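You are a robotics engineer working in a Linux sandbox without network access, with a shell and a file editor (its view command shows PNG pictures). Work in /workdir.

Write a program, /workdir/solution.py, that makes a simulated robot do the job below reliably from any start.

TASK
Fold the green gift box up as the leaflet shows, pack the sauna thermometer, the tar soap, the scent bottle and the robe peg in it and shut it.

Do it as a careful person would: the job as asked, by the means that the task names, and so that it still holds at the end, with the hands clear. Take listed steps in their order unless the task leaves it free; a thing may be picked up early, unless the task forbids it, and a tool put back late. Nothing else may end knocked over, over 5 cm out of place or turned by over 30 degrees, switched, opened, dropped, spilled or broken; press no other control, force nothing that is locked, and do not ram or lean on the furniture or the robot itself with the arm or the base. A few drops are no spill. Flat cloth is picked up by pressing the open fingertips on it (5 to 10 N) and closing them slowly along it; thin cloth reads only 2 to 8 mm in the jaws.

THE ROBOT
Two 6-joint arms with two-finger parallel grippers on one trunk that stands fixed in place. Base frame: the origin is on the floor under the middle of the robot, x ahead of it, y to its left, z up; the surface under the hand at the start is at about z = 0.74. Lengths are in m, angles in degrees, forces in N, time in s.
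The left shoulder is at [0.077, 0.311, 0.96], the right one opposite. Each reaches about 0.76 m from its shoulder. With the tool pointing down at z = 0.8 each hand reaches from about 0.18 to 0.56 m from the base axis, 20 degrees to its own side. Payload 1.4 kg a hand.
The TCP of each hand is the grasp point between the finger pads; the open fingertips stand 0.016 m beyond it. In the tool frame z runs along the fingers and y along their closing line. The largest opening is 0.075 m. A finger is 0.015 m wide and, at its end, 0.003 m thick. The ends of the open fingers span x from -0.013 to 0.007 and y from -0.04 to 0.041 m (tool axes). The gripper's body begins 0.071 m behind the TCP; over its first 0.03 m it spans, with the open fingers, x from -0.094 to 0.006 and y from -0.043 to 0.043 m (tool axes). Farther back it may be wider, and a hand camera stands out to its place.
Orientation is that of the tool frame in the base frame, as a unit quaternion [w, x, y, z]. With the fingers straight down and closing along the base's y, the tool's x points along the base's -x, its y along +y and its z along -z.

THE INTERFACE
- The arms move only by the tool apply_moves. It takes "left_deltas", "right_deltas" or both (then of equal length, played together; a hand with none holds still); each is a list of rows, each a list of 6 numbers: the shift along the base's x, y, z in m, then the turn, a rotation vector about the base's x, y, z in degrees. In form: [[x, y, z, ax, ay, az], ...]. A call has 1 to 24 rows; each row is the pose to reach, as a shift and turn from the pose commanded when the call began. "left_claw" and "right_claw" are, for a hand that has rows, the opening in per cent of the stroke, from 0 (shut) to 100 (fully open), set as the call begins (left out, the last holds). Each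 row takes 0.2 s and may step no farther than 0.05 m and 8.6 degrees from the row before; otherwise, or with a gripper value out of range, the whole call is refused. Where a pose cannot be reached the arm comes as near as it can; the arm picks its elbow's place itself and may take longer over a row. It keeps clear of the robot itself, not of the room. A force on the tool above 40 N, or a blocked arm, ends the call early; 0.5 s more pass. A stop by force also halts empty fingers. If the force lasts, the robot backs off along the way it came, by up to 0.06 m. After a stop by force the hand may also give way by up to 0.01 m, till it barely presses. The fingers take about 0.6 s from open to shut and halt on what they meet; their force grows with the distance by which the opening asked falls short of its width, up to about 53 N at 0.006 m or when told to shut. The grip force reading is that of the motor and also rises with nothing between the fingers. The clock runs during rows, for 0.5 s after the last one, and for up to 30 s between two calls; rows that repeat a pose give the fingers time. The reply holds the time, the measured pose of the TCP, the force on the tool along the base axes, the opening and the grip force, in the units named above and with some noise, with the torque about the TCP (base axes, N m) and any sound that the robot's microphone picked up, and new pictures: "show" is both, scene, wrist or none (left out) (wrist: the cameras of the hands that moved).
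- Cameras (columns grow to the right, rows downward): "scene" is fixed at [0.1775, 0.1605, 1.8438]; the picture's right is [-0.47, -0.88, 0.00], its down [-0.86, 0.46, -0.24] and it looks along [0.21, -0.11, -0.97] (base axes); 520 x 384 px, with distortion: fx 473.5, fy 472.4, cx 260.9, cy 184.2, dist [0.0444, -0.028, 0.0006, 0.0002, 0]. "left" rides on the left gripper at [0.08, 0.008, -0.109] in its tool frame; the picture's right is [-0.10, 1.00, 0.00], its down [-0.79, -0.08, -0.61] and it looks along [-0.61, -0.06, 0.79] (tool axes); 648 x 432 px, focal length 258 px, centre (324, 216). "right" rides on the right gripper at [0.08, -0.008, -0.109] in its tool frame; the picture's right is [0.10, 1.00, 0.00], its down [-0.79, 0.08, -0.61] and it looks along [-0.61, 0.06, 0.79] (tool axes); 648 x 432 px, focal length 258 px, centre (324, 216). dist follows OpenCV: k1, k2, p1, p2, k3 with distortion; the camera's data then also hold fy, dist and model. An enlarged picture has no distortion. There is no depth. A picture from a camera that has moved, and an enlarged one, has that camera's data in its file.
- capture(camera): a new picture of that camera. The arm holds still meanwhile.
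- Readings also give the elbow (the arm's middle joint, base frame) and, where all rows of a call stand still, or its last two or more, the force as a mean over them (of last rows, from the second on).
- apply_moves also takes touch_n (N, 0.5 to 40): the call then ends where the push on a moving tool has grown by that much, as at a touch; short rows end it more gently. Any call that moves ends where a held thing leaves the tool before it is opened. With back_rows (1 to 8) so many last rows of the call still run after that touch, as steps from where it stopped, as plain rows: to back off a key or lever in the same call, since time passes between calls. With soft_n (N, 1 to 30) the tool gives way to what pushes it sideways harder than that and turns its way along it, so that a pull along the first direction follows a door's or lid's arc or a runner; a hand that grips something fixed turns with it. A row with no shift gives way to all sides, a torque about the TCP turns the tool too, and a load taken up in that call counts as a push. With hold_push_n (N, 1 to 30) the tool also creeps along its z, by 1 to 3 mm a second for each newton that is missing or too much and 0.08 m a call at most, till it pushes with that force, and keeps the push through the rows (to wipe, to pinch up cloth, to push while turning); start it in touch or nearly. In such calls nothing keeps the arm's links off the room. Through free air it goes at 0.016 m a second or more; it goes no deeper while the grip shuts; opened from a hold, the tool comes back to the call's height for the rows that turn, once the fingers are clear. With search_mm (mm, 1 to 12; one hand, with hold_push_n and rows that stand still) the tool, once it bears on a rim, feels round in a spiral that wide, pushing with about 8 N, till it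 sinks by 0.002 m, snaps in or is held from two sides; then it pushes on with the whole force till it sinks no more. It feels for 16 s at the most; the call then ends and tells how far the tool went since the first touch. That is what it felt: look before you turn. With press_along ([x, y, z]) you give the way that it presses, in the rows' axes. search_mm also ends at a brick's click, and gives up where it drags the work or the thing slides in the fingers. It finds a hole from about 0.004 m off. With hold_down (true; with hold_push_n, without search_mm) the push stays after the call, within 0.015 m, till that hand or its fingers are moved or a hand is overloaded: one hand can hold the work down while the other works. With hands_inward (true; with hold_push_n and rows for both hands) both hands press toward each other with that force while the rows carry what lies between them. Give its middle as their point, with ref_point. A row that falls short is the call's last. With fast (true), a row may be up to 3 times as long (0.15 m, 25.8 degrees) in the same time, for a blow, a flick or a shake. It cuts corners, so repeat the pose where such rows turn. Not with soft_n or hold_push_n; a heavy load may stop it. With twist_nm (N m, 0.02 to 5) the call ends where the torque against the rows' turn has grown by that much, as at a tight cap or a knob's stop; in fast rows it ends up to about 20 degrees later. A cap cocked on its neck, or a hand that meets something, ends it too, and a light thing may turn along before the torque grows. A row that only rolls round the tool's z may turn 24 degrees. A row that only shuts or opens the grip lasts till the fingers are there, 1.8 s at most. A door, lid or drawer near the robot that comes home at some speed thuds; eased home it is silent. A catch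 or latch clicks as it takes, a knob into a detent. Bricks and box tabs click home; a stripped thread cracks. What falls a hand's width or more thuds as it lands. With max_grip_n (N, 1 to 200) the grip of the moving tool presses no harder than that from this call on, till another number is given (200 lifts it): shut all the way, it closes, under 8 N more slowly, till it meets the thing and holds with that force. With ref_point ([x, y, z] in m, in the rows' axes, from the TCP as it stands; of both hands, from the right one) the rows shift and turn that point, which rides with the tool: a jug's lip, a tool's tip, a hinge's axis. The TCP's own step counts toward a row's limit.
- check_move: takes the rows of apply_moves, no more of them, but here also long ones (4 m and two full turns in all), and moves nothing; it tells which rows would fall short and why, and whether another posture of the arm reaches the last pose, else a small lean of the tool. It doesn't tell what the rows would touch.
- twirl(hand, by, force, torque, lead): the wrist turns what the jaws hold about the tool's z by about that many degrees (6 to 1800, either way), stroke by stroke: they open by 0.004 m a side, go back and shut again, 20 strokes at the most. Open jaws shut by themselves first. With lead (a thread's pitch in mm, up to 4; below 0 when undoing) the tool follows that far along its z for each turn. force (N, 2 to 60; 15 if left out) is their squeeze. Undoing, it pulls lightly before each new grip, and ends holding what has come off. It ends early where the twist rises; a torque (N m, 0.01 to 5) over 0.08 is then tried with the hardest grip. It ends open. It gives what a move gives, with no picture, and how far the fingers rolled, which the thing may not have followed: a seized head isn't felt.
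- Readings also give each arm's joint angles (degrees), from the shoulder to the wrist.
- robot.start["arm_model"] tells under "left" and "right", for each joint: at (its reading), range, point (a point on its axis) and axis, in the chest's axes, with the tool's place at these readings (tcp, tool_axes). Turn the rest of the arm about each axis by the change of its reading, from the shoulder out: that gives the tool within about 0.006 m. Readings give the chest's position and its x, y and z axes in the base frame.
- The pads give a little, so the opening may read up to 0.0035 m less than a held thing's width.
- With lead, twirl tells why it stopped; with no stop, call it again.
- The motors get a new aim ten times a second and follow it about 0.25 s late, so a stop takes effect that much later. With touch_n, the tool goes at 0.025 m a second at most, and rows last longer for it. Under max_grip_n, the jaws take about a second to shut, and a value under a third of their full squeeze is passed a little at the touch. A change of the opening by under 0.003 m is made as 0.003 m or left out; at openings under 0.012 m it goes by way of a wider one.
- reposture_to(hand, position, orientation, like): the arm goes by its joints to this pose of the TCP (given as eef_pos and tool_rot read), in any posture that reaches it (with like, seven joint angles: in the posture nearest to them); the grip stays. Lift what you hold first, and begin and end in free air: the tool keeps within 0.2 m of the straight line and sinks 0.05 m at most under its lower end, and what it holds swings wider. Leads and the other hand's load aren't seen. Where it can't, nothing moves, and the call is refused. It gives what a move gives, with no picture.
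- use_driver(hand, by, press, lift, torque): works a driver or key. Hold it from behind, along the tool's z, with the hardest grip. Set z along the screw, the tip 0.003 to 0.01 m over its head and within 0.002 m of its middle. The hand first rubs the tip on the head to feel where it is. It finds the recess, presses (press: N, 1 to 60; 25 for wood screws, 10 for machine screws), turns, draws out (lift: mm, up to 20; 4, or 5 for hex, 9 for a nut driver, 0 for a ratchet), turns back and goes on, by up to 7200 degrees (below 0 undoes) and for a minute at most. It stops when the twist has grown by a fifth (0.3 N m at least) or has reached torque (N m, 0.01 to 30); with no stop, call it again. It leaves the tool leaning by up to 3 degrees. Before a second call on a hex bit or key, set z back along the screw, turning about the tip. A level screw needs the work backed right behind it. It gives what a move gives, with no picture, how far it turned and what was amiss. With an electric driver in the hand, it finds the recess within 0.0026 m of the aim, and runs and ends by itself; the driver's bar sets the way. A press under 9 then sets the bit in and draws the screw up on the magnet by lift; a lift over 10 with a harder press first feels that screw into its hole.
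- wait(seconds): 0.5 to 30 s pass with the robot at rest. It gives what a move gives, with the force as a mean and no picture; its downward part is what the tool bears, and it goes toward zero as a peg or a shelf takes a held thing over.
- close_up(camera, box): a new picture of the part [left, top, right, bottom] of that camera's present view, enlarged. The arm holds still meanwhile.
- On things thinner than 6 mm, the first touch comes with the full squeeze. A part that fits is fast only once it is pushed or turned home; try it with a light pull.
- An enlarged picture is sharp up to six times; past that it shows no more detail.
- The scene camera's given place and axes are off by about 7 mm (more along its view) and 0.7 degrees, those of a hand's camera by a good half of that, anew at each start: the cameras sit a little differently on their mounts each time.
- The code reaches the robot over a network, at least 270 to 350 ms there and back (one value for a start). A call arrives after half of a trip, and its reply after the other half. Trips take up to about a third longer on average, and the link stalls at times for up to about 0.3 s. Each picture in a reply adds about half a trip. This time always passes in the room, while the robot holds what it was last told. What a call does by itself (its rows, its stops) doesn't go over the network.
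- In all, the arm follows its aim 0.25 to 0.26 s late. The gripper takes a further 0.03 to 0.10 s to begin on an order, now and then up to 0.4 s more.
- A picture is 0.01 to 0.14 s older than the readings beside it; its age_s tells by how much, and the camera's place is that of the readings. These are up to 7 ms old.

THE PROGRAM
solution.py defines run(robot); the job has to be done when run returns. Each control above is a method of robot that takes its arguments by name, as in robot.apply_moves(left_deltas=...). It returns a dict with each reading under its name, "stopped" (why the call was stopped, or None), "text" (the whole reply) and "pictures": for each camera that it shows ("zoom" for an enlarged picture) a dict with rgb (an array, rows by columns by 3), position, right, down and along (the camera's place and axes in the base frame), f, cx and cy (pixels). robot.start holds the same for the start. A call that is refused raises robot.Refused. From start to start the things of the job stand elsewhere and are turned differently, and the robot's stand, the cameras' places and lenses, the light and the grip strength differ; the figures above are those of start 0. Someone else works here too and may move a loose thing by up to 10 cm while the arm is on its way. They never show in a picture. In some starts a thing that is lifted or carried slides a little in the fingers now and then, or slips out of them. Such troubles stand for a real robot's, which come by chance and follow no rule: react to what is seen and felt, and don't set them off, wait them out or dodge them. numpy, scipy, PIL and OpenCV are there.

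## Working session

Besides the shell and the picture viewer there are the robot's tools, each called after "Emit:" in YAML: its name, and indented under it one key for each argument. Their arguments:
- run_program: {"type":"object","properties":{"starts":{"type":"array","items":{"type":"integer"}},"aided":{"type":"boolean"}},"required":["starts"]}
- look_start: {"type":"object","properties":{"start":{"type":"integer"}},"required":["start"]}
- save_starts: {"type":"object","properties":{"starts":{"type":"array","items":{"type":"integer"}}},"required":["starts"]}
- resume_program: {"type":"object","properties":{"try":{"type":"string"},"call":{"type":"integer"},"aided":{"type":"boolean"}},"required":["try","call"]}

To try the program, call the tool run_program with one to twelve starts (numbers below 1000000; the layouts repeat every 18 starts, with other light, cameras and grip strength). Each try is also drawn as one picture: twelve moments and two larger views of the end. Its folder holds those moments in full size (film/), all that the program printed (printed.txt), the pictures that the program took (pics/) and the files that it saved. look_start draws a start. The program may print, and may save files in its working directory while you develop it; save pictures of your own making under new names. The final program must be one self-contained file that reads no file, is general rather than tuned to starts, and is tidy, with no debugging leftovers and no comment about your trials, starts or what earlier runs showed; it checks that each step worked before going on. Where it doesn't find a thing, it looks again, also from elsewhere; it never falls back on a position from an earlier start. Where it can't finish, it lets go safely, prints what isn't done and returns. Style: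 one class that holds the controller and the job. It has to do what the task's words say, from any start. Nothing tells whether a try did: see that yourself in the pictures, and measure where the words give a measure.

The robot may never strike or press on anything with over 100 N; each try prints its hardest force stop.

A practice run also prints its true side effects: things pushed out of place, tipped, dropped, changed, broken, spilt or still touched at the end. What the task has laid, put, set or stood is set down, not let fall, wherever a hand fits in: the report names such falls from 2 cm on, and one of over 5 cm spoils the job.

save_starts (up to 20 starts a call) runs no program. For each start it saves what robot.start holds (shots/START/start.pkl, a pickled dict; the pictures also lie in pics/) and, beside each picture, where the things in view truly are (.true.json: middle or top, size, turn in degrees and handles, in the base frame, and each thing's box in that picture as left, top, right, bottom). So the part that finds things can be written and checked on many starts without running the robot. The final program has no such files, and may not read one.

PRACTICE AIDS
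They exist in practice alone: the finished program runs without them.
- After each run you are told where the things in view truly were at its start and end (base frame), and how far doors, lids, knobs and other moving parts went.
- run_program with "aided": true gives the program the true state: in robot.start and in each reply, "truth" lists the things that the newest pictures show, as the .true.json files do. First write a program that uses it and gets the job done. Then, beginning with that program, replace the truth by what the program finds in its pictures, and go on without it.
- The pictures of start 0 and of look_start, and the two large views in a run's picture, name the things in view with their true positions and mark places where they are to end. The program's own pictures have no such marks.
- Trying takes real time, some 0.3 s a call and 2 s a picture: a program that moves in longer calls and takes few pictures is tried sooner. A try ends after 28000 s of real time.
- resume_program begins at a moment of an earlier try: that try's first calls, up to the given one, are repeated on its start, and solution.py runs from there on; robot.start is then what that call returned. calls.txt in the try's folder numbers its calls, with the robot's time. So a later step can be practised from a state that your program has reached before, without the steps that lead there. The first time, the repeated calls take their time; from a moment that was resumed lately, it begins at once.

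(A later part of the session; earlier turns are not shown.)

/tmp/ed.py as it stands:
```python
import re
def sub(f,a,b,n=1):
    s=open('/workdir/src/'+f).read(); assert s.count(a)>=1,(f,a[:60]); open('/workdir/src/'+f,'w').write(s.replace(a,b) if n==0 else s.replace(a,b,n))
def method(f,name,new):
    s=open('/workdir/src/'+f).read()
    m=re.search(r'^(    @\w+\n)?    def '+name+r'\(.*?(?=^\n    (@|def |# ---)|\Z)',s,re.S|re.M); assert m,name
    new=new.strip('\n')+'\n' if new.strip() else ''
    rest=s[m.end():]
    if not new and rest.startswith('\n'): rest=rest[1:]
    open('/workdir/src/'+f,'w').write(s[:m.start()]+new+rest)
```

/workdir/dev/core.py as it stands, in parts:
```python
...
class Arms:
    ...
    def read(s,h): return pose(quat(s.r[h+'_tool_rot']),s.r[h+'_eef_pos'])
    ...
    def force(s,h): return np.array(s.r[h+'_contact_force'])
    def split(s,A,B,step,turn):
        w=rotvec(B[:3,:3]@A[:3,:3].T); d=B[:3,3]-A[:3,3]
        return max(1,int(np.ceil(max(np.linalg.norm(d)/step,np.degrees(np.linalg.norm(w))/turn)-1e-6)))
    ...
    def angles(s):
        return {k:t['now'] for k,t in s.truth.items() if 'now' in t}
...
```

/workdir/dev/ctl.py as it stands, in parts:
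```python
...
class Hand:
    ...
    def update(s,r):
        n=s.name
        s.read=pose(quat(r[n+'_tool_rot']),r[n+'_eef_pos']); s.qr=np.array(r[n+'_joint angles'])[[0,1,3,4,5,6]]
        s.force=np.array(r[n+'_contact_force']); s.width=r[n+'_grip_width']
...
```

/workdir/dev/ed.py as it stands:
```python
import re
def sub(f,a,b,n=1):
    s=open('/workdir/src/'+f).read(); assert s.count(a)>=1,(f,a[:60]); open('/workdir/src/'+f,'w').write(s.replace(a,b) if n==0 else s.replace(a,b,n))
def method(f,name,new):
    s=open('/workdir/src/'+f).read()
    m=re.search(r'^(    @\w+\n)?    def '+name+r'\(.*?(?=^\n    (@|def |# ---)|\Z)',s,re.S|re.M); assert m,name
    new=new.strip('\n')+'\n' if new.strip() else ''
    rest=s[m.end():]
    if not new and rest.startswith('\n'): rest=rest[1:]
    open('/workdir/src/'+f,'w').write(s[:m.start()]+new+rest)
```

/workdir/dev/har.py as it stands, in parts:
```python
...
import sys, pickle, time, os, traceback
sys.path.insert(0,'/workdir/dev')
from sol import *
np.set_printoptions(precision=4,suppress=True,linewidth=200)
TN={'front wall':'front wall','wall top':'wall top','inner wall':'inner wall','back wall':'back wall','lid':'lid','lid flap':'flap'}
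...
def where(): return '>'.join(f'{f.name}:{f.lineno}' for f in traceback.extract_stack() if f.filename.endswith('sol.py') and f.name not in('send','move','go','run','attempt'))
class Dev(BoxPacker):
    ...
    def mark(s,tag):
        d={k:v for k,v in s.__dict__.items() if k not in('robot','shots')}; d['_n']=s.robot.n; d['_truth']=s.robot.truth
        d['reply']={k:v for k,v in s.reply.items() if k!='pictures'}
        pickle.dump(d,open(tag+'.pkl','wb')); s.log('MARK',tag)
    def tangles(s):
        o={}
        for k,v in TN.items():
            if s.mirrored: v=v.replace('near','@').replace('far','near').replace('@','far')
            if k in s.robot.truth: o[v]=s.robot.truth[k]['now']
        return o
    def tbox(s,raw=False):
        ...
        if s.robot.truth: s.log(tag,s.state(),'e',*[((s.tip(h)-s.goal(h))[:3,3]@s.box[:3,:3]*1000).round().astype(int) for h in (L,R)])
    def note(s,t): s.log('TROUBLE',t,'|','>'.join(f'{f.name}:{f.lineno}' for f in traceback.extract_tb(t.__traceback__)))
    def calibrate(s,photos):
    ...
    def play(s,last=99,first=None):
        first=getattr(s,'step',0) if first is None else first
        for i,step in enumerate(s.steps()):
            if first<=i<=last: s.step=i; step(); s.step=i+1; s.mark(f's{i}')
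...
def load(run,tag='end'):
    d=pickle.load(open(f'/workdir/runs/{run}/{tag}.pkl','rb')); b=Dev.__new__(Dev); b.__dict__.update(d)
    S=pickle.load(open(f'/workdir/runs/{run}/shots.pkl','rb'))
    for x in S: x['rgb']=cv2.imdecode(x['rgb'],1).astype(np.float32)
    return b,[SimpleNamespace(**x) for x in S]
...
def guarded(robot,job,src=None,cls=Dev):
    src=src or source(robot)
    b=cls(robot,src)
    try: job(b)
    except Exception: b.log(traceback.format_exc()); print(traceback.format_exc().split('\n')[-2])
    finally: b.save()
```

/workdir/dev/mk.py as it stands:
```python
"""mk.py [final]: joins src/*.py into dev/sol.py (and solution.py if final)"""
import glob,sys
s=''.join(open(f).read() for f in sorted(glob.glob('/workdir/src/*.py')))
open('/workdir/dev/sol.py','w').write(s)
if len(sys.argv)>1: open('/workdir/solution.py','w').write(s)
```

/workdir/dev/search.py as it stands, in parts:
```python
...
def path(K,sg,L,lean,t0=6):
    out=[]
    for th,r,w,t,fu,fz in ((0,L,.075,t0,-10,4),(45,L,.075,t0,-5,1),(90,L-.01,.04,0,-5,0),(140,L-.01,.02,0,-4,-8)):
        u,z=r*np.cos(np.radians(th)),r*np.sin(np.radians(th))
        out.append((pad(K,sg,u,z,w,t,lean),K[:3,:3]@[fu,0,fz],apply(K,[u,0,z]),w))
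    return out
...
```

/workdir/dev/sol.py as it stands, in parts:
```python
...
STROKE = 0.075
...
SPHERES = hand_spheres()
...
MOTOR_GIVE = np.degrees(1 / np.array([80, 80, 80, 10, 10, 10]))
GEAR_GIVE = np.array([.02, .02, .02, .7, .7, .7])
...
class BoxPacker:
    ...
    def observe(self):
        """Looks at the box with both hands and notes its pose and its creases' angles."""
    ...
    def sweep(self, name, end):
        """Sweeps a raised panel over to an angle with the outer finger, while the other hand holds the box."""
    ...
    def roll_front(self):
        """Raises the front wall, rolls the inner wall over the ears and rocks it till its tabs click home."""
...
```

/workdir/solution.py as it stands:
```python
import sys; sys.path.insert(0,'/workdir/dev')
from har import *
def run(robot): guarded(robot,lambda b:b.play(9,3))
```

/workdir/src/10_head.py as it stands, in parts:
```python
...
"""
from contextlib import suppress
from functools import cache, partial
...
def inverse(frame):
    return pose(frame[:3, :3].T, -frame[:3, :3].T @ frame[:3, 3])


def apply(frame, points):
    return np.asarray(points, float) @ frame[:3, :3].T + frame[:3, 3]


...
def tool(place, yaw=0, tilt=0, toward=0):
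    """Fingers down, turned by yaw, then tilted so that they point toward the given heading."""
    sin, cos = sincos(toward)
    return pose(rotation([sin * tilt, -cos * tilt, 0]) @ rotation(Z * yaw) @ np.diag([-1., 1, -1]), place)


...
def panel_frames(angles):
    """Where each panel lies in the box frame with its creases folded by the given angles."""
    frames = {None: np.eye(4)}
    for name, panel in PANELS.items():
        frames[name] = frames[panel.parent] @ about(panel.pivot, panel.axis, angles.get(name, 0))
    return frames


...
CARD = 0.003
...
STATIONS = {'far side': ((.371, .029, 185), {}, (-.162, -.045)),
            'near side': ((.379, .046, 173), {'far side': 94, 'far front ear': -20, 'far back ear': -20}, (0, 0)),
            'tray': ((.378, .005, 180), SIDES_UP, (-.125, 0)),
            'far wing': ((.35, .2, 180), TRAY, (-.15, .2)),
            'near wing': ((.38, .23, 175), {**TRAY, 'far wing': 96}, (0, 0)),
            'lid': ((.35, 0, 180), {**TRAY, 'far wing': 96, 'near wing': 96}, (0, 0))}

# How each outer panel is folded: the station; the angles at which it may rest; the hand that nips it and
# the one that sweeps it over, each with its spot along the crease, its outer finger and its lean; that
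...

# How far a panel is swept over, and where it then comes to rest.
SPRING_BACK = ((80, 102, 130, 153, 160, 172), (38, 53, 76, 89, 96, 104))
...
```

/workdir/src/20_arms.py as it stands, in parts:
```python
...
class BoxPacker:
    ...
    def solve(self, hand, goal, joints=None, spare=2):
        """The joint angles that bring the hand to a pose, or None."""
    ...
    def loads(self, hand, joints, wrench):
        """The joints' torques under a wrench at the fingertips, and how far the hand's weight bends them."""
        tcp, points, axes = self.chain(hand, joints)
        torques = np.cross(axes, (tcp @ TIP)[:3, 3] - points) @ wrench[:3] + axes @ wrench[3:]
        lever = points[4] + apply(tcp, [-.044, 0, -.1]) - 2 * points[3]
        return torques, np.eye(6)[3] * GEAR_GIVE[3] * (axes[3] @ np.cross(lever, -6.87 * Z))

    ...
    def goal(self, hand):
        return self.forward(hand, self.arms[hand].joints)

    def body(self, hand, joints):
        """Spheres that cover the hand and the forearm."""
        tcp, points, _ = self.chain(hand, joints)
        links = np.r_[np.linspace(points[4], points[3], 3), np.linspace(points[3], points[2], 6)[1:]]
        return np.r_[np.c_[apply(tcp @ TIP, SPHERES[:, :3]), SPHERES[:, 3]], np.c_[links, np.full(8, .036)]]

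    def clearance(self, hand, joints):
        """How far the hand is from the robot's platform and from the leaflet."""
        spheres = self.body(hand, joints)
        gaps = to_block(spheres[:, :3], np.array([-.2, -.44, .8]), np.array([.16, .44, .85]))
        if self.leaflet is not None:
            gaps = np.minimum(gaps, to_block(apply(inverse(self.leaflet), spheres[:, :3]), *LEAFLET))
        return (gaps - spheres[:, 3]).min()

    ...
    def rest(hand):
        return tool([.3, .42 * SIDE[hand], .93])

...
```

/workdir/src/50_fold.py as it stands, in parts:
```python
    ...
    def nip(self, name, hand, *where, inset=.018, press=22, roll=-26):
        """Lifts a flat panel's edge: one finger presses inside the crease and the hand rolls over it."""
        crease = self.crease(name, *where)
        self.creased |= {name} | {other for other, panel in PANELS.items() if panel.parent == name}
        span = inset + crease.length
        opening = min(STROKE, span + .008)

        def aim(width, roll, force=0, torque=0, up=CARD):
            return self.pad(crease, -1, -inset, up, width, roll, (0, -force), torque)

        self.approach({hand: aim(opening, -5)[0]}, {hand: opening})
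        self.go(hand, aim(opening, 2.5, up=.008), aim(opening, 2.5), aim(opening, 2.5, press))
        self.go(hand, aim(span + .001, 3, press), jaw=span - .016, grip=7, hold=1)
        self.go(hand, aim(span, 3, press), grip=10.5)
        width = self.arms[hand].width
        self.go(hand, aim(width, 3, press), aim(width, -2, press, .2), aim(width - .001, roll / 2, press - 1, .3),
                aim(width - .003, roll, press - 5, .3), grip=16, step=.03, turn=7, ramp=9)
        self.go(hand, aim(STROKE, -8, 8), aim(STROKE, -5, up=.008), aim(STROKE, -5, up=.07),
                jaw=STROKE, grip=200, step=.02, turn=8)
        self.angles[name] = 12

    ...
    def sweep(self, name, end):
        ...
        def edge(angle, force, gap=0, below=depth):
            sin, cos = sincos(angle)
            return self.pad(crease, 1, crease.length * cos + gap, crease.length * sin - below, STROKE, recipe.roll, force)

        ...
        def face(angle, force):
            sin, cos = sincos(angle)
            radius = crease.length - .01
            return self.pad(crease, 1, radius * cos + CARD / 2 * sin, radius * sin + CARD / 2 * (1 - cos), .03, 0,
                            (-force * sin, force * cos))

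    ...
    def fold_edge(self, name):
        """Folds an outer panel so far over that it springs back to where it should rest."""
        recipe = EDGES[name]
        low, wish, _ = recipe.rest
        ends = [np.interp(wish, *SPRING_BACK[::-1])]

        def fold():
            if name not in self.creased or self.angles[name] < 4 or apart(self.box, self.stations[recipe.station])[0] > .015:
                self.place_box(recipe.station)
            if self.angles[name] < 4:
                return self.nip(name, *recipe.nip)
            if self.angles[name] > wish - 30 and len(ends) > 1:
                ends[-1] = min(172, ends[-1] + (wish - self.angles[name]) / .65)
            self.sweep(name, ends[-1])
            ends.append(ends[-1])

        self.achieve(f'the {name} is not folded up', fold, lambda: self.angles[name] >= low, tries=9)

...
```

Emit:
resume_program:
  try: "082_start0"
  call: 119
  aided: true

```text
start 0: the program ran to its end; ended at 740 s after 223 calls; force stops 0; side effects: none; picture: runs/083_start0/film.png
truly, at the start (base frame, m): green gift box middle [0.347, 0.009, 0.741], turned -166.0 degrees; sauna thermometer middle [0.52, 0.206, 0.752], turned 115.0 degrees; green gift box inside top [0.348, 0.008, 0.743], turned -166.0 degrees; tar soap middle [0.466, 0.365, 0.752], turned -55.0 degrees; scent bottle middle [0.255, -0.38, 0.752], turned -120.0 degrees; robe peg middle [0.385, -0.379, 0.755], turned 104.0 degrees; green gift box lid middle [0.396, -0.191, 0.741], turned to 0.0 degrees (shut 90.0, open 0.0); green gift box right lid wing middle [0.285, -0.222, 0.741], turned to 0.0 degrees (shut 90.0, open 0.0); green gift box back wall middle [0.372, -0.094, 0.741], turned to -0.0 degrees (shut 90.0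, open 0.0); green gift box right back ear middle [0.25, -0.123, 0.741], turned to 0.0 degrees (shut 90.0, open 0.0); green gift box lid flap middle [0.419, -0.284, 0.741], turned to 0.0 degrees (shut 90.0, open 0.0); green gift box left lid wing middle [0.509, -0.167, 0.741], turned to 0.0 degrees (shut 90.0, open 0.0); green gift box left back ear middle [0.494, -0.063, 0.741], turned to 0.0 degrees (shut 90.0, open 0.0); green gift box right side middle [0.225, -0.021, 0.741], turned to 0.0 degrees (shut 90.0, open 0.0); green gift box left side middle [0.469, 0.039, 0.741], turned to 0.0 degrees (shut 90.0, open 0.0); green gift box front wall middle [0.322, 0.112, 0.741], turned to -0.0 degrees (shut 90.0, open 0.0)
truly, at the end (base frame, m): green gift box middle [0.378, 0.042, 0.742], turned 173.0 degrees; sauna thermometer middle [0.289, 0.437, 0.752], turned -147.0 degrees; green gift box inside top [0.377, 0.04, 0.743], turned 173.0 degrees; tar soap middle [0.452, 0.422, 0.752], turned 18.0 degrees; scent bottle middle [0.285, -0.466, 0.752], turned -126.0 degrees; green gift box inner wall middle [0.397, 0.201, 0.742], turned to 0.1 degrees (shut 90.0, open 0.0); green gift box wall top middle [0.394, 0.174, 0.742], turned to -0.1 degrees (shut 90.0, open 0.0); green gift box lid flap middle [0.341, -0.258, 0.742], turned to 0.1 degrees (shut 90.0, open 0.0); green gift box front wall middle [0.39, 0.147, 0.742], turned to 0.1 degrees (shut 90.0, open 0.0); green gift box lid middle [0.353, -0.163, 0.742], turned to -0.0 degrees (shut 90.0, open 0.0); green gift box right front ear middle [0.286, 0.161, 0.765], turned to -3.2 degrees (shut 90.0, open 0.0); green gift box left front ear middle [0.509, 0.128, 0.765], turned to -37.5 degrees (shut 90.0,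 open 0.0); green gift box right lid wing middle [0.238, -0.152, 0.742], turned to 0.1 degrees (shut 90.0, open 0.0); green gift box left lid wing middle [0.467, -0.18, 0.742], turned to 0.2 degrees (shut 90.0, open 0.0); green gift box back wall middle [0.365, -0.063, 0.742], turned to 0.0 degrees (shut 90.0, open 0.0); green gift box right side middle [0.274, 0.054, 0.766], turned to 84.1 degrees (shut 90.0, open 0.0)
truly, parts that move: green gift box lid turns from 90 (shut) to 0 (open) degrees: 0 at the start, -0.2 to 0.2 on the way, -0 at the end; green gift box right lid wing turns from 90 (shut) to 0 (open) degrees: 0 at the start, 0 to 0.2 on the way, 0.1 at the end; green gift box back wall turns from 90 (shut) to 0 (open) degrees: -0 at the start, -0.5 to 0.2 on the way, 0 at the end; green gift box right back ear turns from 90 (shut) to 0 (open) degrees: 0 at the start, -15.2 to 0.4 on the way, -3.2 at the end; green gift box lid flap turns from 90 (shut) to 0 (open) degrees: 0 at the start, 0 to 0.1 on the way, 0.1 at the end; green gift box left lid wing turns from 90 (shut) to 0 (open) degrees: 0 at the start, 0 to 0.2 on the way, 0.2 at the end; green gift box left back ear turns from 90 (shut) to 0 (open) degrees: 0 at the start, -74.6 to 0 on the way, -37.7 at the end; green gift box right side turns from 90 (shut) to 0 (open) degrees: 0 at the start, 0 to 142.6 on the way, 84.1 at the end
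sol.Unfinished: the near side is not folded up
```

```bash
cd /workdir && tools/lg
```

```text
== 083_start0
[123 304s] slid [0.3757 0.0341] 183 [([ 0.  , -0.15]), ([0.  , 0.27])] box 0.375,0.030,185  e [ 1  0 -1] [ 0 -3 -1]
[127 310s] seen box 0.375,0.030,185 
[137 332s] seen box 0.379,0.030,184 fs=11
[151 368s] seen box 0.379,0.031,184 fs=90 ffe=-38 fbe=-38
[161 389s] seen box 0.381,0.045,173 fs=90 ffe=-38 fbe=-38
[171 410s] seen box 0.379,0.045,173 ns=13 fs=90 ffe=-38 fbe=-38
[180 430s] TEXT ['stopped in row 4 (left hand): the arm was blocked (hand on something outside); the commanded pose is now the measured one'] rows 5 fold_edge:1284>fold:1281>sweep:1254>step:1226
[180 430s] TROUBLE stopped in row 4 (left hand): the arm was blocked (hand on something outside); the commanded pose is now the measured one | fold:1281>sweep:1254>step:1226
[190 448s] seen box 0.382,0.046,172 ns=73 fs=90 ffe=-38 fbe=-38
[197 462s] TEXT ['left hand row 5 (row 5: the arm would meet the other arm; short by 0.005 m and 1.0 degrees)'] rows 8 fold_edge:1284>fold:1281>sweep:1254>step:1226
[197 462s] TROUBLE a hand fell short of its pose | fold:1281>sweep:1254>step:1226
[207 480s] seen box 0.382,0.032,171 ns=73 fs=89 ffe=-38 fbe=-38
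[214 495s] TEXT ['stopped in row 8 (left hand): the arm was blocked (arm near the other arm); the commanded pose is now the measured one'] rows 8 fold_edge:1284>fold:1281>sweep:1254>step:1226
[214 495s] TROUBLE stopped in row 8 (left hand): the arm was blocked (arm near the other arm); the commanded pose is now the measured one | fold:1281>sweep:1254>step:1226
[224 513s] seen box 0.383,0.031,171 ns=73 fs=89 ffe=-38 fbe=-38
[234 532s] seen box 0.375,0.046,173 ns=73 fs=89 ffe=-38 fbe=-38
[241 547s] TEXT ['left hand row 5 (row 5: the arm would meet the other arm; short by 0.006 m and 1.0 degrees)'] rows 8 fold_edge:1284>fold:1281>sweep:1254>step:1226
[241 547s] TROUBLE a hand fell short of its pose | fold:1281>sweep:1254>step:1226
[251 566s] seen box 0.376,0.033,172 ns=73 fs=88 ffe=-38 fbe=-38
[258 581s] TEXT ['left hand row 5 (row 5: the arm would meet the other arm; short by 0.004 m and 1.0 degrees)'] rows 8 fold_edge:1284>fold:1281>sweep:1254>step:1226
[258 581s] TROUBLE a hand fell short of its pose | fold:1281>sweep:1254>step:1226
[268 599s] seen box 0.376,0.021,171 ns=73 fs=88 ffe=-38 fbe=-38
[278 618s] seen box 0.375,0.044,172 ns=73 fs=88 ffe=-38 fbe=-38
[285 632s] TEXT ['left hand row 5 (row 5: the arm would meet the other arm; short by 0.004 m and 1.0 degrees)'] rows 8 fold_edge:1284>fold:1281>sweep:1254>step:1226
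[285 632s] TROUBLE a hand fell short of its pose | fold:1281>sweep:1254>step:1226
[295 651s] seen box 0.375,0.032,172 ns=73 fs=88 ffe=-38 fbe=-38
[302 665s] TEXT ['left hand row 4 (row 4: the arm would meet the other arm; short by 0.006 m and 1.0 degrees)'] rows 7 fold_edge:1284>fold:1281>sweep:1254>step:1226
[302 665s] TROUBLE a hand fell short of its pose | fold:1281>sweep:1254>step:1226
[304 667s] TEXT ['left hand row 1 (row 1: the arm would meet the other arm; short by 0.022 m and 1.0 degrees)'] rows 5 fold_edge:1284>let_go:570
[316 688s] seen box 0.410,0.023,166 ns=84 nfe=-3 nbe=-3 fs=88 ffe=-38 fbe=-38
[326 708s] seen box 0.379,0.046,173 ns=84 nfe=-3 nbe=-3 fs=88 ffe=-38 fbe=-38
[332 721s] TEXT ['left hand row 4 (row 4: the arm would meet the other arm; short by 0.007 m and 1.0 degrees)'] rows 7 fold_edge:1284>fold:1281>sweep:1254>step:1226
[332 721s] TROUBLE a hand fell short of its pose | fold:1281>sweep:1254>step:1226
[342 739s] seen box 0.379,0.035,172 ns=84 nfe=-3 nbe=-3 fs=88 ffe=-38 fbe=-38
sol.Unfinished: the near side is not folded up
s3@151 end@342 
```

```bash
cd /workdir && cat > dev/gaps.py <<'E'
import sys; sys.path.insert(0,'/workdir/dev')
from har import *
def cmdq(b,h,q,w):
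    t,sag=b.loads(h,q,w); return q+t*(MOTOR_GIVE+GEAR_GIVE)
def gap(b,ql,qr):
    A,B=b.body(L,ql),b.body(R,qr)
    d=np.linalg.norm(A[:,None,:3]-B[:,:3],axis=2)-A[:,None,3]-B[:,3]; i,j=np.unravel_index(d.argmin(),d.shape); return d.min(),i,j
class Dry(Dev):
    """runs actions without the robot, noting the least gaps"""
    def log(s,*a): pass
    def send(s,paths,options):
        for pts in zip(*paths.values()):
            for h,(q,w) in zip(paths,pts): s.arms[h].joints=q; s.arms[h].wrench=w
            real={h:a.joints for h,a in s.arms.items()}; cmd={h:cmdq(s,h,a.joints,a.wrench) for h,a in s.arms.items()}
            s.rows.append((real,cmd,where()))
        for h,a in s.arms.items():
            if a.name+'_claw' in options: a.width=options[a.name+'_claw']/100*STROKE
    def tip(s,h): return s.goal(h)
    def wait(s,t): pass
    def check_box(s,h): pass
    def trace(s,t): pass
    def measure(s,p): pass
    def photo(s,h): pass
    def report(s,by=lambda w:w.split('>')[0]):
        o={}
        for real,cmd,w in s.rows:
            v=[gap(s,real[L],real[R])[0],gap(s,cmd[L],cmd[R])[0],*(s.clearance(h,real[h]) for h in (L,R)),*(s.clearance(h,cmd[h]) for h in (L,R))]
            o[by(w)]=np.minimum(o.get(by(w),9),v)
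        return o
def dry(run,tag):
    b=Dry.__new__(Dry); b.__dict__.update(pickle.load(open(f'/workdir/runs/{run}/{tag}.pkl','rb'))); b.rows=[]; b.reply['text']=''; return b
E
cat > /tmp/v.py <<'E'
from gaps import *
b=dry('083_start0','s3'); b.box=b.stations['near side']; b.angles['near side']=13
b.sweep('near side',157)
for k,v in b.report().items(): print(k,(v*1000).round())
for real,cmd,w in b.rows:
    if 'sweep:1254' in w: print([np.round(x,3) for x in gap(b,real[L],real[R])],[np.round(x,3) for x in gap(b,cmd[L],cmd[R])])
print(len(SPHERES))
E
PYTHONPATH=dev python3 /tmp/v.py | sed 's/np.float64//g; s/np.int64//g'
```

```text
Traceback (most recent call last):
  File "/tmp/v.py", line 1, in <module>
    from gaps import *
  File "/workdir/dev/gaps.py", line 2, in <module>
    from har import *
  File "/workdir/dev/har.py", line 4, in <module>
    from sol import *
  File "/workdir/dev/sol.py", line 13, in <module>
    import cv2
ModuleNotFoundError: No module named 'cv2'
```

```bash
cd /workdir && echo $PYTHONPATH; cat > tools/py <<'E'
#!/bin/bash
PYTHONPATH=/workdir/dev:/workdir/tools:$PYTHONPATH python3 "$@" 2>&1 | sed 's/np.float64//g; s/np.int64//g; s/np.float32//g; s/array//g'
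E
chmod +x tools/py; tools/py /tmp/v.py
```

```text
sweep:1242 [ 57.  57.  30. 122.  30. 122.]
sweep:1243 [71. 71. 30. 91. 30. 69.]
sweep:1244 [62. 31. 20. 91. 20. 69.]
sweep:1250 [30. 26. 29. 91. 64. 79.]
sweep:1254 [ -6. -20.  72.  91.  98.  79.]
sweep:1264 [ -4. -16.  53.  91.  53.  78.]
sweep:1266 [45. 45. 59. 91. 59. 91.]
[(0.03), (10), (9)] [(0.025), (1), (43)]
[(0.028), (10), (9)] [(0.016), (1), (43)]
[(0.022), (10), (9)] [(0.014), (4), (43)]
[(0.016), (10), (9)] [(0.009), (4), (43)]
[(0.011), (10), (9)] [(0.001), (4), (43)]
[(0.005), (10), (9)] [(-0.006), (1), (10)]
[(0.0), (10), (9)] [(-0.005), (4), (9)]
[(-0.005), (10), (9)] [(-0.009), (4), (9)]
[(-0.005), (10), (9)] [(-0.01), (4), (9)]
[(-0.005), (10), (9)] [(-0.011), (4), (9)]
[(-0.005), (10), (9)] [(-0.016), (12), (43)]
[(-0.006), (10), (9)] [(-0.02), (12), (43)]
[(-0.006), (10), (9)] [(-0.02), (12), (43)]
52
```

```bash
cd /workdir && cat >> dev/gaps.py <<'E'
def box_points(angles,skip=()):
    F=panel_frames(angles); P=[]
    for n,(k,p) in enumerate(PANELS.items()):
        if k in skip: continue
        q=apply(F[k],RIM[RIM_PANEL==n]+Z*CARD/2); P.append(q[q[:,2]>.008])
    return np.vstack(P)
def shut_spheres(width):
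    S=SPHERES.copy(); n=np.sum(S[:,2]>-.07); S[:n,1]-=np.sign(S[:n,1])*(.075-width)/2; return S
def box_gap(b,T,P,width=0):
    S=shut_spheres(width); c=apply(inverse(b.box)@T,S[:,:3])
    return (np.linalg.norm(c[:,None]-P,axis=2)-S[:,3:]).min() if len(P) else 1
def holder_search(b,name,station,angles,xs,ys,top=8,force=None):
    rec=EDGES[name]; h=rec.sweep[0]; o=OTHER[h]; b.box=b.stations[station]; b.angles.update(angles); b.angles[name]=13; b.rows=[]
    b.sweep(name,160); rows=[r for r in b.rows if r[2].count('>')==1 and 'step' in r[2]]
    rows=[rows[i] for i in np.linspace(0,len(rows)-1,14).astype(int)]
    bodies=[(b.body(h,r[0][h]),b.body(h,r[1][h]),np.abs(r[1][o]-r[0][o]).max()) for r in rows]; mx=max(x[2] for x in bodies)
    P=box_points(b.angles,(name,)); out=[]
    cands=[(rec.spot,rec.hold)]+[((x,y),(yaw,tilt,yaw+tw)) for x in xs for y in ys for yaw in range(-75,136,15) for tilt in (15,27,38) for tw in (-90,-45,0,45,90,135,180,225)]
    for k,(spot,hold) in enumerate(cands):
        if o==L: pass
        T=tool(apply(b.box,[*spot,CARD]),*hold); bg=box_gap(b,T,P)
        if k and bg<.006: continue
        c=apply(T,SPHERES[:,:3]); low=(c[:,2]-SPHERES[:,3])[SPHERES[:,2]<-.07].min()-TABLE
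        if k and low<.02: continue
        q=b.solve(o,T,spare=8)
        if q is None: continue
        dq=cmdq(b,o,q,np.r_[0,0,-rec.force,0,0,0])-q; g=[]
        if np.abs(dq).max()>20 or ((q+dq<b.arms[o].limits[:,0]+3)|(q+dq>b.arms[o].limits[:,1]-3)).any(): continue
        A=b.body(o,q)
        def d(A,B): return (np.linalg.norm(A[:,None,:3]-B[:,:3],axis=2)-A[:,None,3]-B[:,3]).min()
        for real,cmd,f in bodies: g.append(min(d(A,real),d(b.body(o,q+dq*f/mx),cmd)))
        cl=min(b.clearance(o,q),b.clearance(o,q+dq)+.01)
        out.append((round(min(min(g),cl,bg+.01,.03)*1000-np.abs(dq[3:]).max()*.5,1),spot,hold,'gap',round(min(g)*1000),'box',round(bg*1000),'cl',round(cl*1000),'dq',dq.round()))
    print(name,'now',out[0])
    for e in sorted(out[1:],key=lambda e:-e[0])[:top]: print(e)
E
cat > /tmp/v.py <<'E'
from gaps import *
b=dry('081_start3','s3')
holder_search(b,'near side','near side',{},(-.06,-.045),(.01,.03),12)
E
time tools/py /tmp/v.py
```

```text
near side now ((-12.2), (-0.03, 0.01), (45, 29, 122), 'gap', -7, 'box', -5, 'cl', -6, 'dq', ([ 0.,  7.,  3., -4., 11., -3.]))
((-5.5), (-0.045, 0.03), (45, 38, 90), 'gap', 0, 'box', 8, 'cl', 24, 'dq', ([ 0.,  6.,  4.,  6., 11., -2.]))
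((-7.1), (-0.045, 0.03), (30, 38, 75), 'gap', -2, 'box', 11, 'cl', 35, 'dq', ([ 0.,  7.,  4., 10.,  9., -2.]))
((-9.5), (-0.06, 0.03), (0, 38, 45), 'gap', -1, 'box', 7, 'cl', 52, 'dq', ([ 0.,  7.,  4., 16.,  4., -2.]))
((-10.8), (-0.06, 0.03), (75, 15, 120), 'gap', -9, 'box', 7, 'cl', 13, 'dq', ([ 0.,  7.,  3., -3.,  3., -1.]))
((-11.5), (-0.06, 0.01), (75, 15, 120), 'gap', -10, 'box', 8, 'cl', 8, 'dq', ([ 0.,  7.,  3., -3.,  3., -1.]))
((-12.7), (-0.045, 0.03), (75, 27, 120), 'gap', -9, 'box', 11, 'cl', 19, 'dq', ([ 0.,  7.,  3., -3.,  7., -2.]))
((-12.8), (-0.06, 0.03), (90, 15, 135), 'gap', -11, 'box', 8, 'cl', 22, 'dq', ([ 0.,  7.,  3., -4.,  2., -1.]))
((-12.9), (-0.045, 0.03), (-75, 15, 150), 'gap', -8, 'box', 6, 'cl', 24, 'dq', ([ 0.,  7.,  3., -2., 11.,  1.]))
((-13.2), (-0.06, 0.01), (90, 15, 135), 'gap', -11, 'box', 8, 'cl', 17, 'dq', ([ 0.,  7.,  3., -4.,  2., -1.]))
((-13.7), (-0.045, 0.03), (90, 27, 135), 'gap', -11, 'box', 13, 'cl', 20, 'dq', ([ 0.,  7.,  3., -6.,  6., -2.]))
((-14.5), (-0.06, 0.01), (-60, 15, -60), 'gap', -14, 'box', 8, 'cl', 30, 'dq', ([ 0.,  7.,  3., -1., -1., -0.]))
((-14.6), (-0.045, 0.03), (60, 27, 105), 'gap', -11, 'box', 10, 'cl', 21, 'dq', ([ 0.,  7.,  3.,  0.,  8., -2.]))
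real	0m4.730s
user	0m4.688s
sys	0m0.225s
```

```bash
cd /workdir && cat > /tmp/e1.py <<'E'
import sys; sys.path.insert(0,'/workdir/dev')
from ed import *
s=open('/workdir/src/10_head.py').read()
a=s.index("# How each outer panel is folded"); b=s.index("# How far a panel is swept over")
s=s[:a]+'''# How each outer panel is folded: the station; the least and the wished angle at rest; the hand that nips it
# and the one that sweeps it over, each with its spot along the crease, its outer finger and its lean; that
# hand's first and last roll and its last push; and the other hand's spot, pose (yaw, tilt, toward) and force.
Edge = namedtuple('Edge', 'station rest nip sweep rolls push spot hold force')
EDGES = {
    'far side': Edge('far side', (84, 95), (L, -.045, 1, 0), (L, -.045, 1, -17), (8, 0), 17,
                     (.015, .015), (-62, 27, 80), 20),
    'near side': Edge('near side', (84, 95), (R, .03, 1, 6), (L, -.01, -1, 10), (8, 22), 17,
                      (-.04, .02), (40, 33, 95), 20),
    'far wing': Edge('far wing', (95, 100), (L, .2, 1, -8), (L, .198, 1, -17), (8, 0), 6,
                     (.019, .258), (-62, 27, 80), 20),
    'near wing': Edge('near wing', (95, 100), (R, .2, 1, 6), (L, .195, -1, 17), (8, 22), 6,
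                      (-.04, .235), (35, 29, 122), 16),
    'flap': Edge('near wing', (44, 54), (R, 0, -1, 0), (R, 0, -1, 0), (12, 0), 4, (0, .185), (0, 35, -90), 18)}

'''+s[b:]
s=s.replace("from contextlib","from collections import namedtuple\nfrom contextlib")
open('/workdir/src/10_head.py','w').write(s)
sub('50_fold.py',"STROKE, recipe.roll, force)","STROKE, recipe.rolls[0], force)")
sub('50_fold.py',"(1 - cos), .03, 0,\n                            (-force","(1 - cos), .03,\n                            np.interp(angle, (90, 150), (0, recipe.rolls[1])), (-force")
sub('50_fold.py',"low, wish, _ = recipe.rest","low, wish = recipe.rest")
E
python3 /tmp/e1.py; python3 dev/mk.py; cat > /tmp/v.py <<'E'
from gaps import *
for run in ('083_start0','081_start3'):
  for name,e in EDGES.items():
    b=dry(run,'s3'); b.box=b.stations[e.station]; b.angles[name]=13
    try: b.sweep(name,np.interp(e.rest[1],*SPRING_BACK[::-1]))
    except RuntimeError as t: print(t)
    r=b.report(lambda w:'step' in w); b.angles.update(STATIONS[e.station][1])
    print(run[-2:],name,(r[True]*1000).round(),'holder-box',round(1000*box_gap(b,tool(apply(b.box,[*e.spot,CARD]),*e.hold),box_points(b.angles,(name,)))),end=' | nip ')
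    b.rows=[]; b.nip(name,*e.nip); print((b.report(lambda w:'approach' in w)[False]*1000).round())
E
tools/py /tmp/v.py
```

```text
t0 far side [ 21.  -6.  72. 117.  71.  77.] holder-box 48 | nip [343. 357.  64. 157.  49. 157.]
t0 near side [22. 21. 20. 98. 20. 93.] holder-box 4 | nip [199. 199. 157.  33. 157.  20.]
t0 far wing [12. 22. 90. 92. 90. 56.] holder-box 174 | nip [285. 285.  86. 157.  75. 157.]
t0 near wing [34. 28. 17. 86. 17. 65.] holder-box -3 | nip [189. 189. 157.  27. 157.  16.]
t0 flap [ 4. 11. 98. 86. 75. 85.] holder-box -4 | nip [287. 293. 157.  87. 157.  68.]
t3 far side [24. -0.  9. 81.  9. 43.] holder-box 59 | nip [317. 336.   6. 157. -16. 157.]
t3 near side [27. 28.  4. 21.  4. 19.] holder-box 4 | nip [211. 211. 159.  14. 159.   2.]
t3 far wing [24. 23. 10. 80. 10. 44.] holder-box 176 | nip [287. 287.   6. 157.  -8. 157.]
t3 near wing [43. 40. -2. 20. -4.  2.] holder-box -3 | nip [194. 194. 159.  10. 159.   2.]
t3 flap [10. 18. 53. 61. 52. 60.] holder-box -6 | nip [294. 301. 159.  62. 159.  43.]
```

```bash
cd /workdir && cat > solution.py <<'E'
import sys; sys.path.insert(0,'/workdir/dev')
from har import *
def run(robot): guarded(robot,lambda b:b.play())
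E
sed -i 's/fold, lambda: self.angles\[name\] >= low, tries=9)/fold, lambda: self.angles[name] >= low, tries=7)/' src/50_fold.py; python3 dev/mk.py
```

```text
(no output)
```

Emit:
resume_program:
  try: "083_start0"
  call: 151
  aided: true

```text
start 0: the program ran to its end; ended at 1026 s after 322 calls; force stops 0; side effects: none; picture: runs/084_start0/film.png
truly, at the start (base frame, m): green gift box middle [0.347, 0.009, 0.741], turned -166.0 degrees; sauna thermometer middle [0.52, 0.206, 0.752], turned 115.0 degrees; green gift box inside top [0.348, 0.008, 0.743], turned -166.0 degrees; tar soap middle [0.466, 0.365, 0.752], turned -55.0 degrees; scent bottle middle [0.255, -0.38, 0.752], turned -120.0 degrees; robe peg middle [0.385, -0.379, 0.755], turned 104.0 degrees; green gift box lid middle [0.396, -0.191, 0.741], turned to 0.0 degrees (shut 90.0, open 0.0); green gift box right lid wing middle [0.285, -0.222, 0.741], turned to 0.0 degrees (shut 90.0, open 0.0); green gift box back wall middle [0.372, -0.094, 0.741], turned to -0.0 degrees (shut 90.0, open 0.0); green gift box right back ear middle [0.25, -0.123, 0.741], turned to 0.0 degrees (shut 90.0, open 0.0); green gift box lid flap middle [0.419, -0.284, 0.741], turned to 0.0 degrees (shut 90.0, open 0.0); green gift box left lid wing middle [0.509, -0.167, 0.741], turned to 0.0 degrees (shut 90.0, open 0.0); green gift box left back ear middle [0.494, -0.063, 0.741], turned to 0.0 degrees (shut 90.0, open 0.0); green gift box right side middle [0.225, -0.021, 0.741], turned to 0.0 degrees (shut 90.0, open 0.0); green gift box left side middle [0.469, 0.039, 0.741], turned to 0.0 degrees (shut 90.0, open 0.0); green gift box front wall middle [0.322, 0.112, 0.741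], turned to -0.0 degrees (shut 90.0, open 0.0)
truly, at the end (base frame, m): green gift box middle [0.379, 0.013, 0.741], turned -179.0 degrees; sauna thermometer middle [0.289, 0.437, 0.752], turned -147.0 degrees; green gift box inside top [0.379, 0.011, 0.743], turned -179.0 degrees; tar soap middle [0.452, 0.422, 0.752], turned 18.0 degrees; scent bottle middle [0.285, -0.466, 0.752], turned -126.0 degrees; robe peg middle [0.388, -0.411, 0.755], turned 113.0 degrees; green gift box inner wall middle [0.377, 0.136, 0.779], turned to 56.2 degrees (shut 90.0, open 0.0); green gift box wall top middle [0.377, 0.143, 0.755], turned to 44.7 degrees (shut 90.0, open 0.0); green gift box front wall middle [0.377, 0.118, 0.747], turned to 12.7 degrees (shut 90.0, open 0.0); green gift box lid flap middle [0.383, -0.289, 0.742], turned to 0.1 degrees (shut 90.0, open 0.0); green gift box right front ear middle [0.306, 0.09, 0.765], turned to 89.7 degrees (shut 90.0, open 0.0); green gift box left front ear middle [0.45, 0.092, 0.765], turned to 89.6 degrees (shut 90.0, open 0.0); green gift box lid middle [0.382, -0.193, 0.742], turned to -0.1 degrees (shut 90.0, open 0.0); green gift box right lid wing middle [0.266, -0.198, 0.742], turned to 0.1 degrees (shut 90.0, open 0.0); green gift box left lid wing middle [0.497, -0.195, 0.742], turned to 0.1 degrees (shut 90.0, open 0.0); green gift box right side middle [0.278, 0.012, 0.766], turned to 91.2 degrees (shut 90.0, open 0.0)
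truly, parts that move: green gift box lid turns from 90 (shut) to 0 (open) degrees: 0 at the start, -0.3 to 1.2 on the way, -0.1 at the end; green gift box right lid wing turns from 90 (shut) to 0 (open) degrees: 0 at the start, 0 to 0.1 on the way, 0.1 at the end; green gift box back wall turns from 90 (shut) to 0 (open) degrees: -0 at the start, -1.5 to 3.5 on the way, 0 at the end; green gift box right back ear turns from 90 (shut) to 0 (open) degrees: 0 at the start, -76.2 to 162 on the way, 91.4 at the end; green gift box lid flap turns from 90 (shut) to 0 (open) degrees: 0 at the start, 0 to 0.1 on the way, 0.1 at the end; green gift box left lid wing turns from 90 (shut) to 0 (open) degrees: 0 at the start, 0 to 0.1 on the way, 0.1 at the end; green gift box left back ear turns from 90 (shut) to 0 (open) degrees: 0 at the start, -74.6 to 156.6 on the way, 87.6 at the end; green gift box right side turns from 90 (shut) to 0 (open) degrees: 0 at the start, 0 to 160.2 on the way, 91.2 at the end
sol.Unfinished: the front wall is not locked
```

```bash
cd /workdir && tools/lg
```

```text
== 084_start0
[161 389s] seen box 0.381,0.046,173 fs=90 ffe=-38 fbe=-38
[171 411s] seen box 0.380,0.046,173 ns=13 fs=90 ffe=-38 fbe=-38
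[186 443s] seen box 0.380,0.046,173 ns=92 nfe=-40 nbe=-40 fs=90 ffe=-38 fbe=-38
[196 463s] seen box 0.380,0.005,180 ns=90 nfe=-40 nbe=-40 fs=90 ffe=-38 fbe=-38
[207 492s] seen box 0.380,0.005,180 ns=82 nfe=93 nbe=-40 fs=90 ffe=-38 fbe=-38
[219 523s] seen box 0.380,0.005,180 ns=82 nfe=92 nbe=-40 fs=82 ffe=92 fbe=-38
[230 552s] seen box 0.380,0.005,180 ns=79 nfe=92 nbe=92 fs=82 ffe=92 fbe=-38
[241 580s] seen box 0.380,0.005,180 ns=79 nfe=92 nbe=92 fs=77 ffe=92 fbe=89
[250 598s] seen box 0.380,0.005,180 ns=92 nfe=92 nbe=92 fs=77 ffe=92 fbe=89
[259 616s] seen box 0.380,0.005,180 ns=92 nfe=92 nbe=92 fs=91 ffe=92 fbe=89
[269 636s] seen box 0.380,0.006,180 wt=8 ns=92 nfe=92 nbe=92 fs=91 ffe=92 fbe=88
[303 701s] seen box 0.380,0.006,180 wt=10 iw=1 ns=92 nfe=92 nbe=92 fs=91 ffe=92 fbe=88
[337 767s] seen box 0.380,0.006,180 fw=52 wt=54 iw=66 ns=91 nfe=89 nbe=92 fs=91 ffe=89 fbe=88
[371 831s] seen box 0.380,0.005,180 fw=13 wt=50 iw=62 ns=91 nfe=90 nbe=92 fs=91 ffe=90 fbe=88
[405 896s] seen box 0.380,0.006,180 fw=13 wt=43 iw=55 ns=91 nfe=90 nbe=91 fs=91 ffe=90 fbe=88
[439 960s] seen box 0.380,0.006,180 fw=13 wt=44 iw=55 ns=91 nfe=90 nbe=91 fs=91 ffe=90 fbe=88
[473 1025s] seen box 0.380,0.007,180 fw=13 wt=45 iw=56 ns=91 nfe=90 nbe=91 fs=91 ffe=90 fbe=88
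sol.Unfinished: the front wall is not locked
s4@186 s5@259 end@473 
```

```bash
cd /workdir && python3 - <<'E'
s=open('/workdir/dev/har.py').read()
s=s.replace("    def note(s,t):","""    watch=None
    def send(s,paths,options):
        try: super().send(paths,options)
        finally:
            if s.watch and s.robot.truth and 'travel' not in where():
                a=s.tangles(); B=s.tbox(); w=where().split('>'); w=[x for x in w if not x.startswith(('step','<lambda','achieve','hold_down','lift_off'))][-1]
                s.log(w.split(':')[1],' '.join(f'{a.get(k,0):.0f}' for k in s.watch),'b',(inverse(s.box)@B)[:2,3].__mul__(1000).round().astype(int),*[f"{h[0]}{((s.tip(h)-s.goal(h))[:3,3]@s.box[:3,:3]*1000).round().astype(int)}w{s.arms[h].width*1000:.0f}" for h in paths])
    def note(s,t):""")
s=s.replace("np.set_printoptions(precision=4,suppress=True,linewidth=200)","np.set_printoptions(precision=4,suppress=True,linewidth=200,formatter={'int':str})")
open('/workdir/dev/har.py','w').write(s)
E
cat > solution.py <<'E'
import sys; sys.path.insert(0,'/workdir/dev')
from har import *
def job(b):
    b.watch=['front wall','wall top','inner wall']
    for i in range(3): b.roll_front(); b.observe(); b.mark(f'f{i}')
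def run(robot): guarded(robot,job)
E
grep -n "def roll_front" dev/sol.py; sed -n "/^def roll2/,/^def rollkit/p" dev/ex.py
```

```text
1342:    def roll_front(self):
def roll2(C,L,R):
    K=Crease(C,L,'front',.0,1); B0=C.box()[:3,3]
    H=btool(C,[0,45,3],0,28,90); hold(C,R,H,n=24,claw=0)
    def P(u,z,w,t,fu=0,fz=0): T=K.T(-u/1000,w/1000,t,z/1000); return (T,K.V(fu,fz),K.P(u/1000,z/1000))
    def step(way,**kw):
        r=C.move(L,way,**{'step':.012,**kw})
        print(err(C,L,K),A(C,'front','top','inner','sideL','sideR','fearL','fearR'),'w',round(L.width*1000),'F',(L.force@K.K[:3,:3])[[0,2]].round(),'box',((C.box()[:3,3]-B0)*1000).round(),gp(C))
    C.move(L,P(115,60,0,20)[0],claw=0,joint='home'); look(C)
    step([P(115,6,0,20),P(104,6,0,20),P(102,6,0,20,-4,1)])
    def arc(th,d,f,v): a=np.radians(th+6); return P(100*np.cos(a)+3.5,100*np.sin(a)-d,0,20,-f,v)
    step([arc(5,6,5,2),arc(10,7,5,2),arc(20,9,4.5,1.5)])
    step([arc(30,12,4,1),arc(40,15,3.5,1),arc(50,17,3,0)])
    step([arc(t,17,3,0) for t in (60,70,80)])
    def top(th,w,t,f=6,r=33,o=0,mu=.65):
        a=np.radians(th); b=np.radians(min(62,th*.62)); n=np.array([np.cos(a),np.sin(a)]); e=np.array([-np.sin(a),np.cos(a)])
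        F=-f*(n+mu*e)
        if F[0]>0: F[0]*=np.interp(th,[90,135],[1,0])
        return P(-6.7*np.sin(b)+r*e[0]+o+1.5*n[0],49.6+6.7*np.cos(b)+r*e[1]+1.5*n[1],w,t,*F)
    step([top(25,0,15,f=3.5,r=35,o=3)])
    step([top(60,48,8,o=3,r=35,f=5)],claw=48/.75,step=.02)
    step([top(75,48,4,o=2,r=35),top(90,48,0,r=34)])
    return K,P,step,top
def rollkit(C,L):
```

Emit:
resume_program:
  try: "084_start0"
  call: 259
  aided: true

```text
start 0: the program ran to its end; ended at 768 s after 78 calls; force stops 0; side effects: none; picture: runs/085_start0/film.png
truly, at the start (base frame, m): green gift box middle [0.347, 0.009, 0.741], turned -166.0 degrees; sauna thermometer middle [0.52, 0.206, 0.752], turned 115.0 degrees; green gift box inside top [0.348, 0.008, 0.743], turned -166.0 degrees; tar soap middle [0.466, 0.365, 0.752], turned -55.0 degrees; scent bottle middle [0.255, -0.38, 0.752], turned -120.0 degrees; robe peg middle [0.385, -0.379, 0.755], turned 104.0 degrees; green gift box lid middle [0.396, -0.191, 0.741], turned to 0.0 degrees (shut 90.0, open 0.0); green gift box right lid wing middle [0.285, -0.222, 0.741], turned to 0.0 degrees (shut 90.0, open 0.0); green gift box back wall middle [0.372, -0.094, 0.741], turned to -0.0 degrees (shut 90.0, open 0.0); green gift box right back ear middle [0.25, -0.123, 0.741], turned to 0.0 degrees (shut 90.0, open 0.0); green gift box lid flap middle [0.419, -0.284, 0.741], turned to 0.0 degrees (shut 90.0, open 0.0); green gift box left lid wing middle [0.509, -0.167, 0.741], turned to 0.0 degrees (shut 90.0, open 0.0); green gift box left back ear middle [0.494, -0.063, 0.741], turned to 0.0 degrees (shut 90.0, open 0.0); green gift box right side middle [0.225, -0.021, 0.741], turned to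 0.0 degrees (shut 90.0, open 0.0); green gift box left side middle [0.469, 0.039, 0.741], turned to 0.0 degrees (shut 90.0, open 0.0); green gift box front wall middle [0.322, 0.112, 0.741], turned to -0.0 degrees (shut 90.0, open 0.0)
truly, at the end (base frame, m): green gift box middle [0.379, 0.012, 0.741], turned -179.0 degrees; sauna thermometer middle [0.289, 0.437, 0.752], turned -147.0 degrees; green gift box inside top [0.379, 0.01, 0.743], turned -179.0 degrees; tar soap middle [0.452, 0.422, 0.752], turned 18.0 degrees; scent bottle middle [0.285, -0.466, 0.752], turned -126.0 degrees; robe peg middle [0.388, -0.411, 0.755], turned 113.0 degrees; green gift box inner wall middle [0.376, 0.172, 0.747], turned to 1.6 degrees (shut 90.0, open 0.0); green gift box wall top middle [0.377, 0.145, 0.742], turned to 9.5 degrees (shut 90.0, open 0.0); green gift box lid flap middle [0.384, -0.29, 0.742], turned to 0.1 degrees (shut 90.0, open 0.0); green gift box front wall middle [0.377, 0.118, 0.742], turned to 0.0 degrees (shut 90.0, open 0.0); green gift box right front ear middle [0.306, 0.088, 0.764], turned to 92.2 degrees (shut 90.0, open 0.0); green gift box left front ear middle [0.45, 0.091, 0.765], turned to 91.5 degrees (shut 90.0, open 0.0); green gift box lid middle [0.382, -0.194, 0.742], turned to -0.0 degrees (shut 90.0, open 0.0); green gift box right lid wing middle [0.267, -0.199, 0.742], turned to 0.1 degrees (shut 90.0, open 0.0); green gift box left lid wing middle [0.498, -0.195, 0.742], turned to 0.1 degrees (shut 90.0, open 0.0); green gift box right side middle [0.278, 0.01, 0.766], turned to 92.0 degrees (shut 90.0, open 0.0)
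truly, parts that move: green gift box lid turns from 90 (shut) to 0 (open) degrees: 0 at the start, -0.2 to 1.2 on the way, -0 at the end; green gift box right lid wing turns from 90 (shut) to 0 (open) degrees: 0 at the start, 0 to 0.1 on the way, 0.1 at the end; green gift box back wall turns from 90 (shut) to 0 (open) degrees: -0 at the start, -1.5 to 0.3 on the way, 0 at the end; green gift box right back ear turns from 90 (shut) to 0 (open) degrees: 0 at the start, -76.2 to 162 on the way, 91.5 at the end; green gift box lid flap turns from 90 (shut) to 0 (open) degrees: 0 at the start, 0 to 0.1 on the way, 0.1 at the end; green gift box left lid wing turns from 90 (shut) to 0 (open) degrees: 0 at the start, 0 to 0.1 on the way, 0.1 at the end; green gift box left back ear turns from 90 (shut) to 0 (open) degrees: 0 at the start, -38 to 156.6 on the way, 88.3 at the end; green gift box right side turns from 90 (shut) to 0 (open) degrees: 0 at the start, 0 to 160.2 on the way, 92 at the end
```

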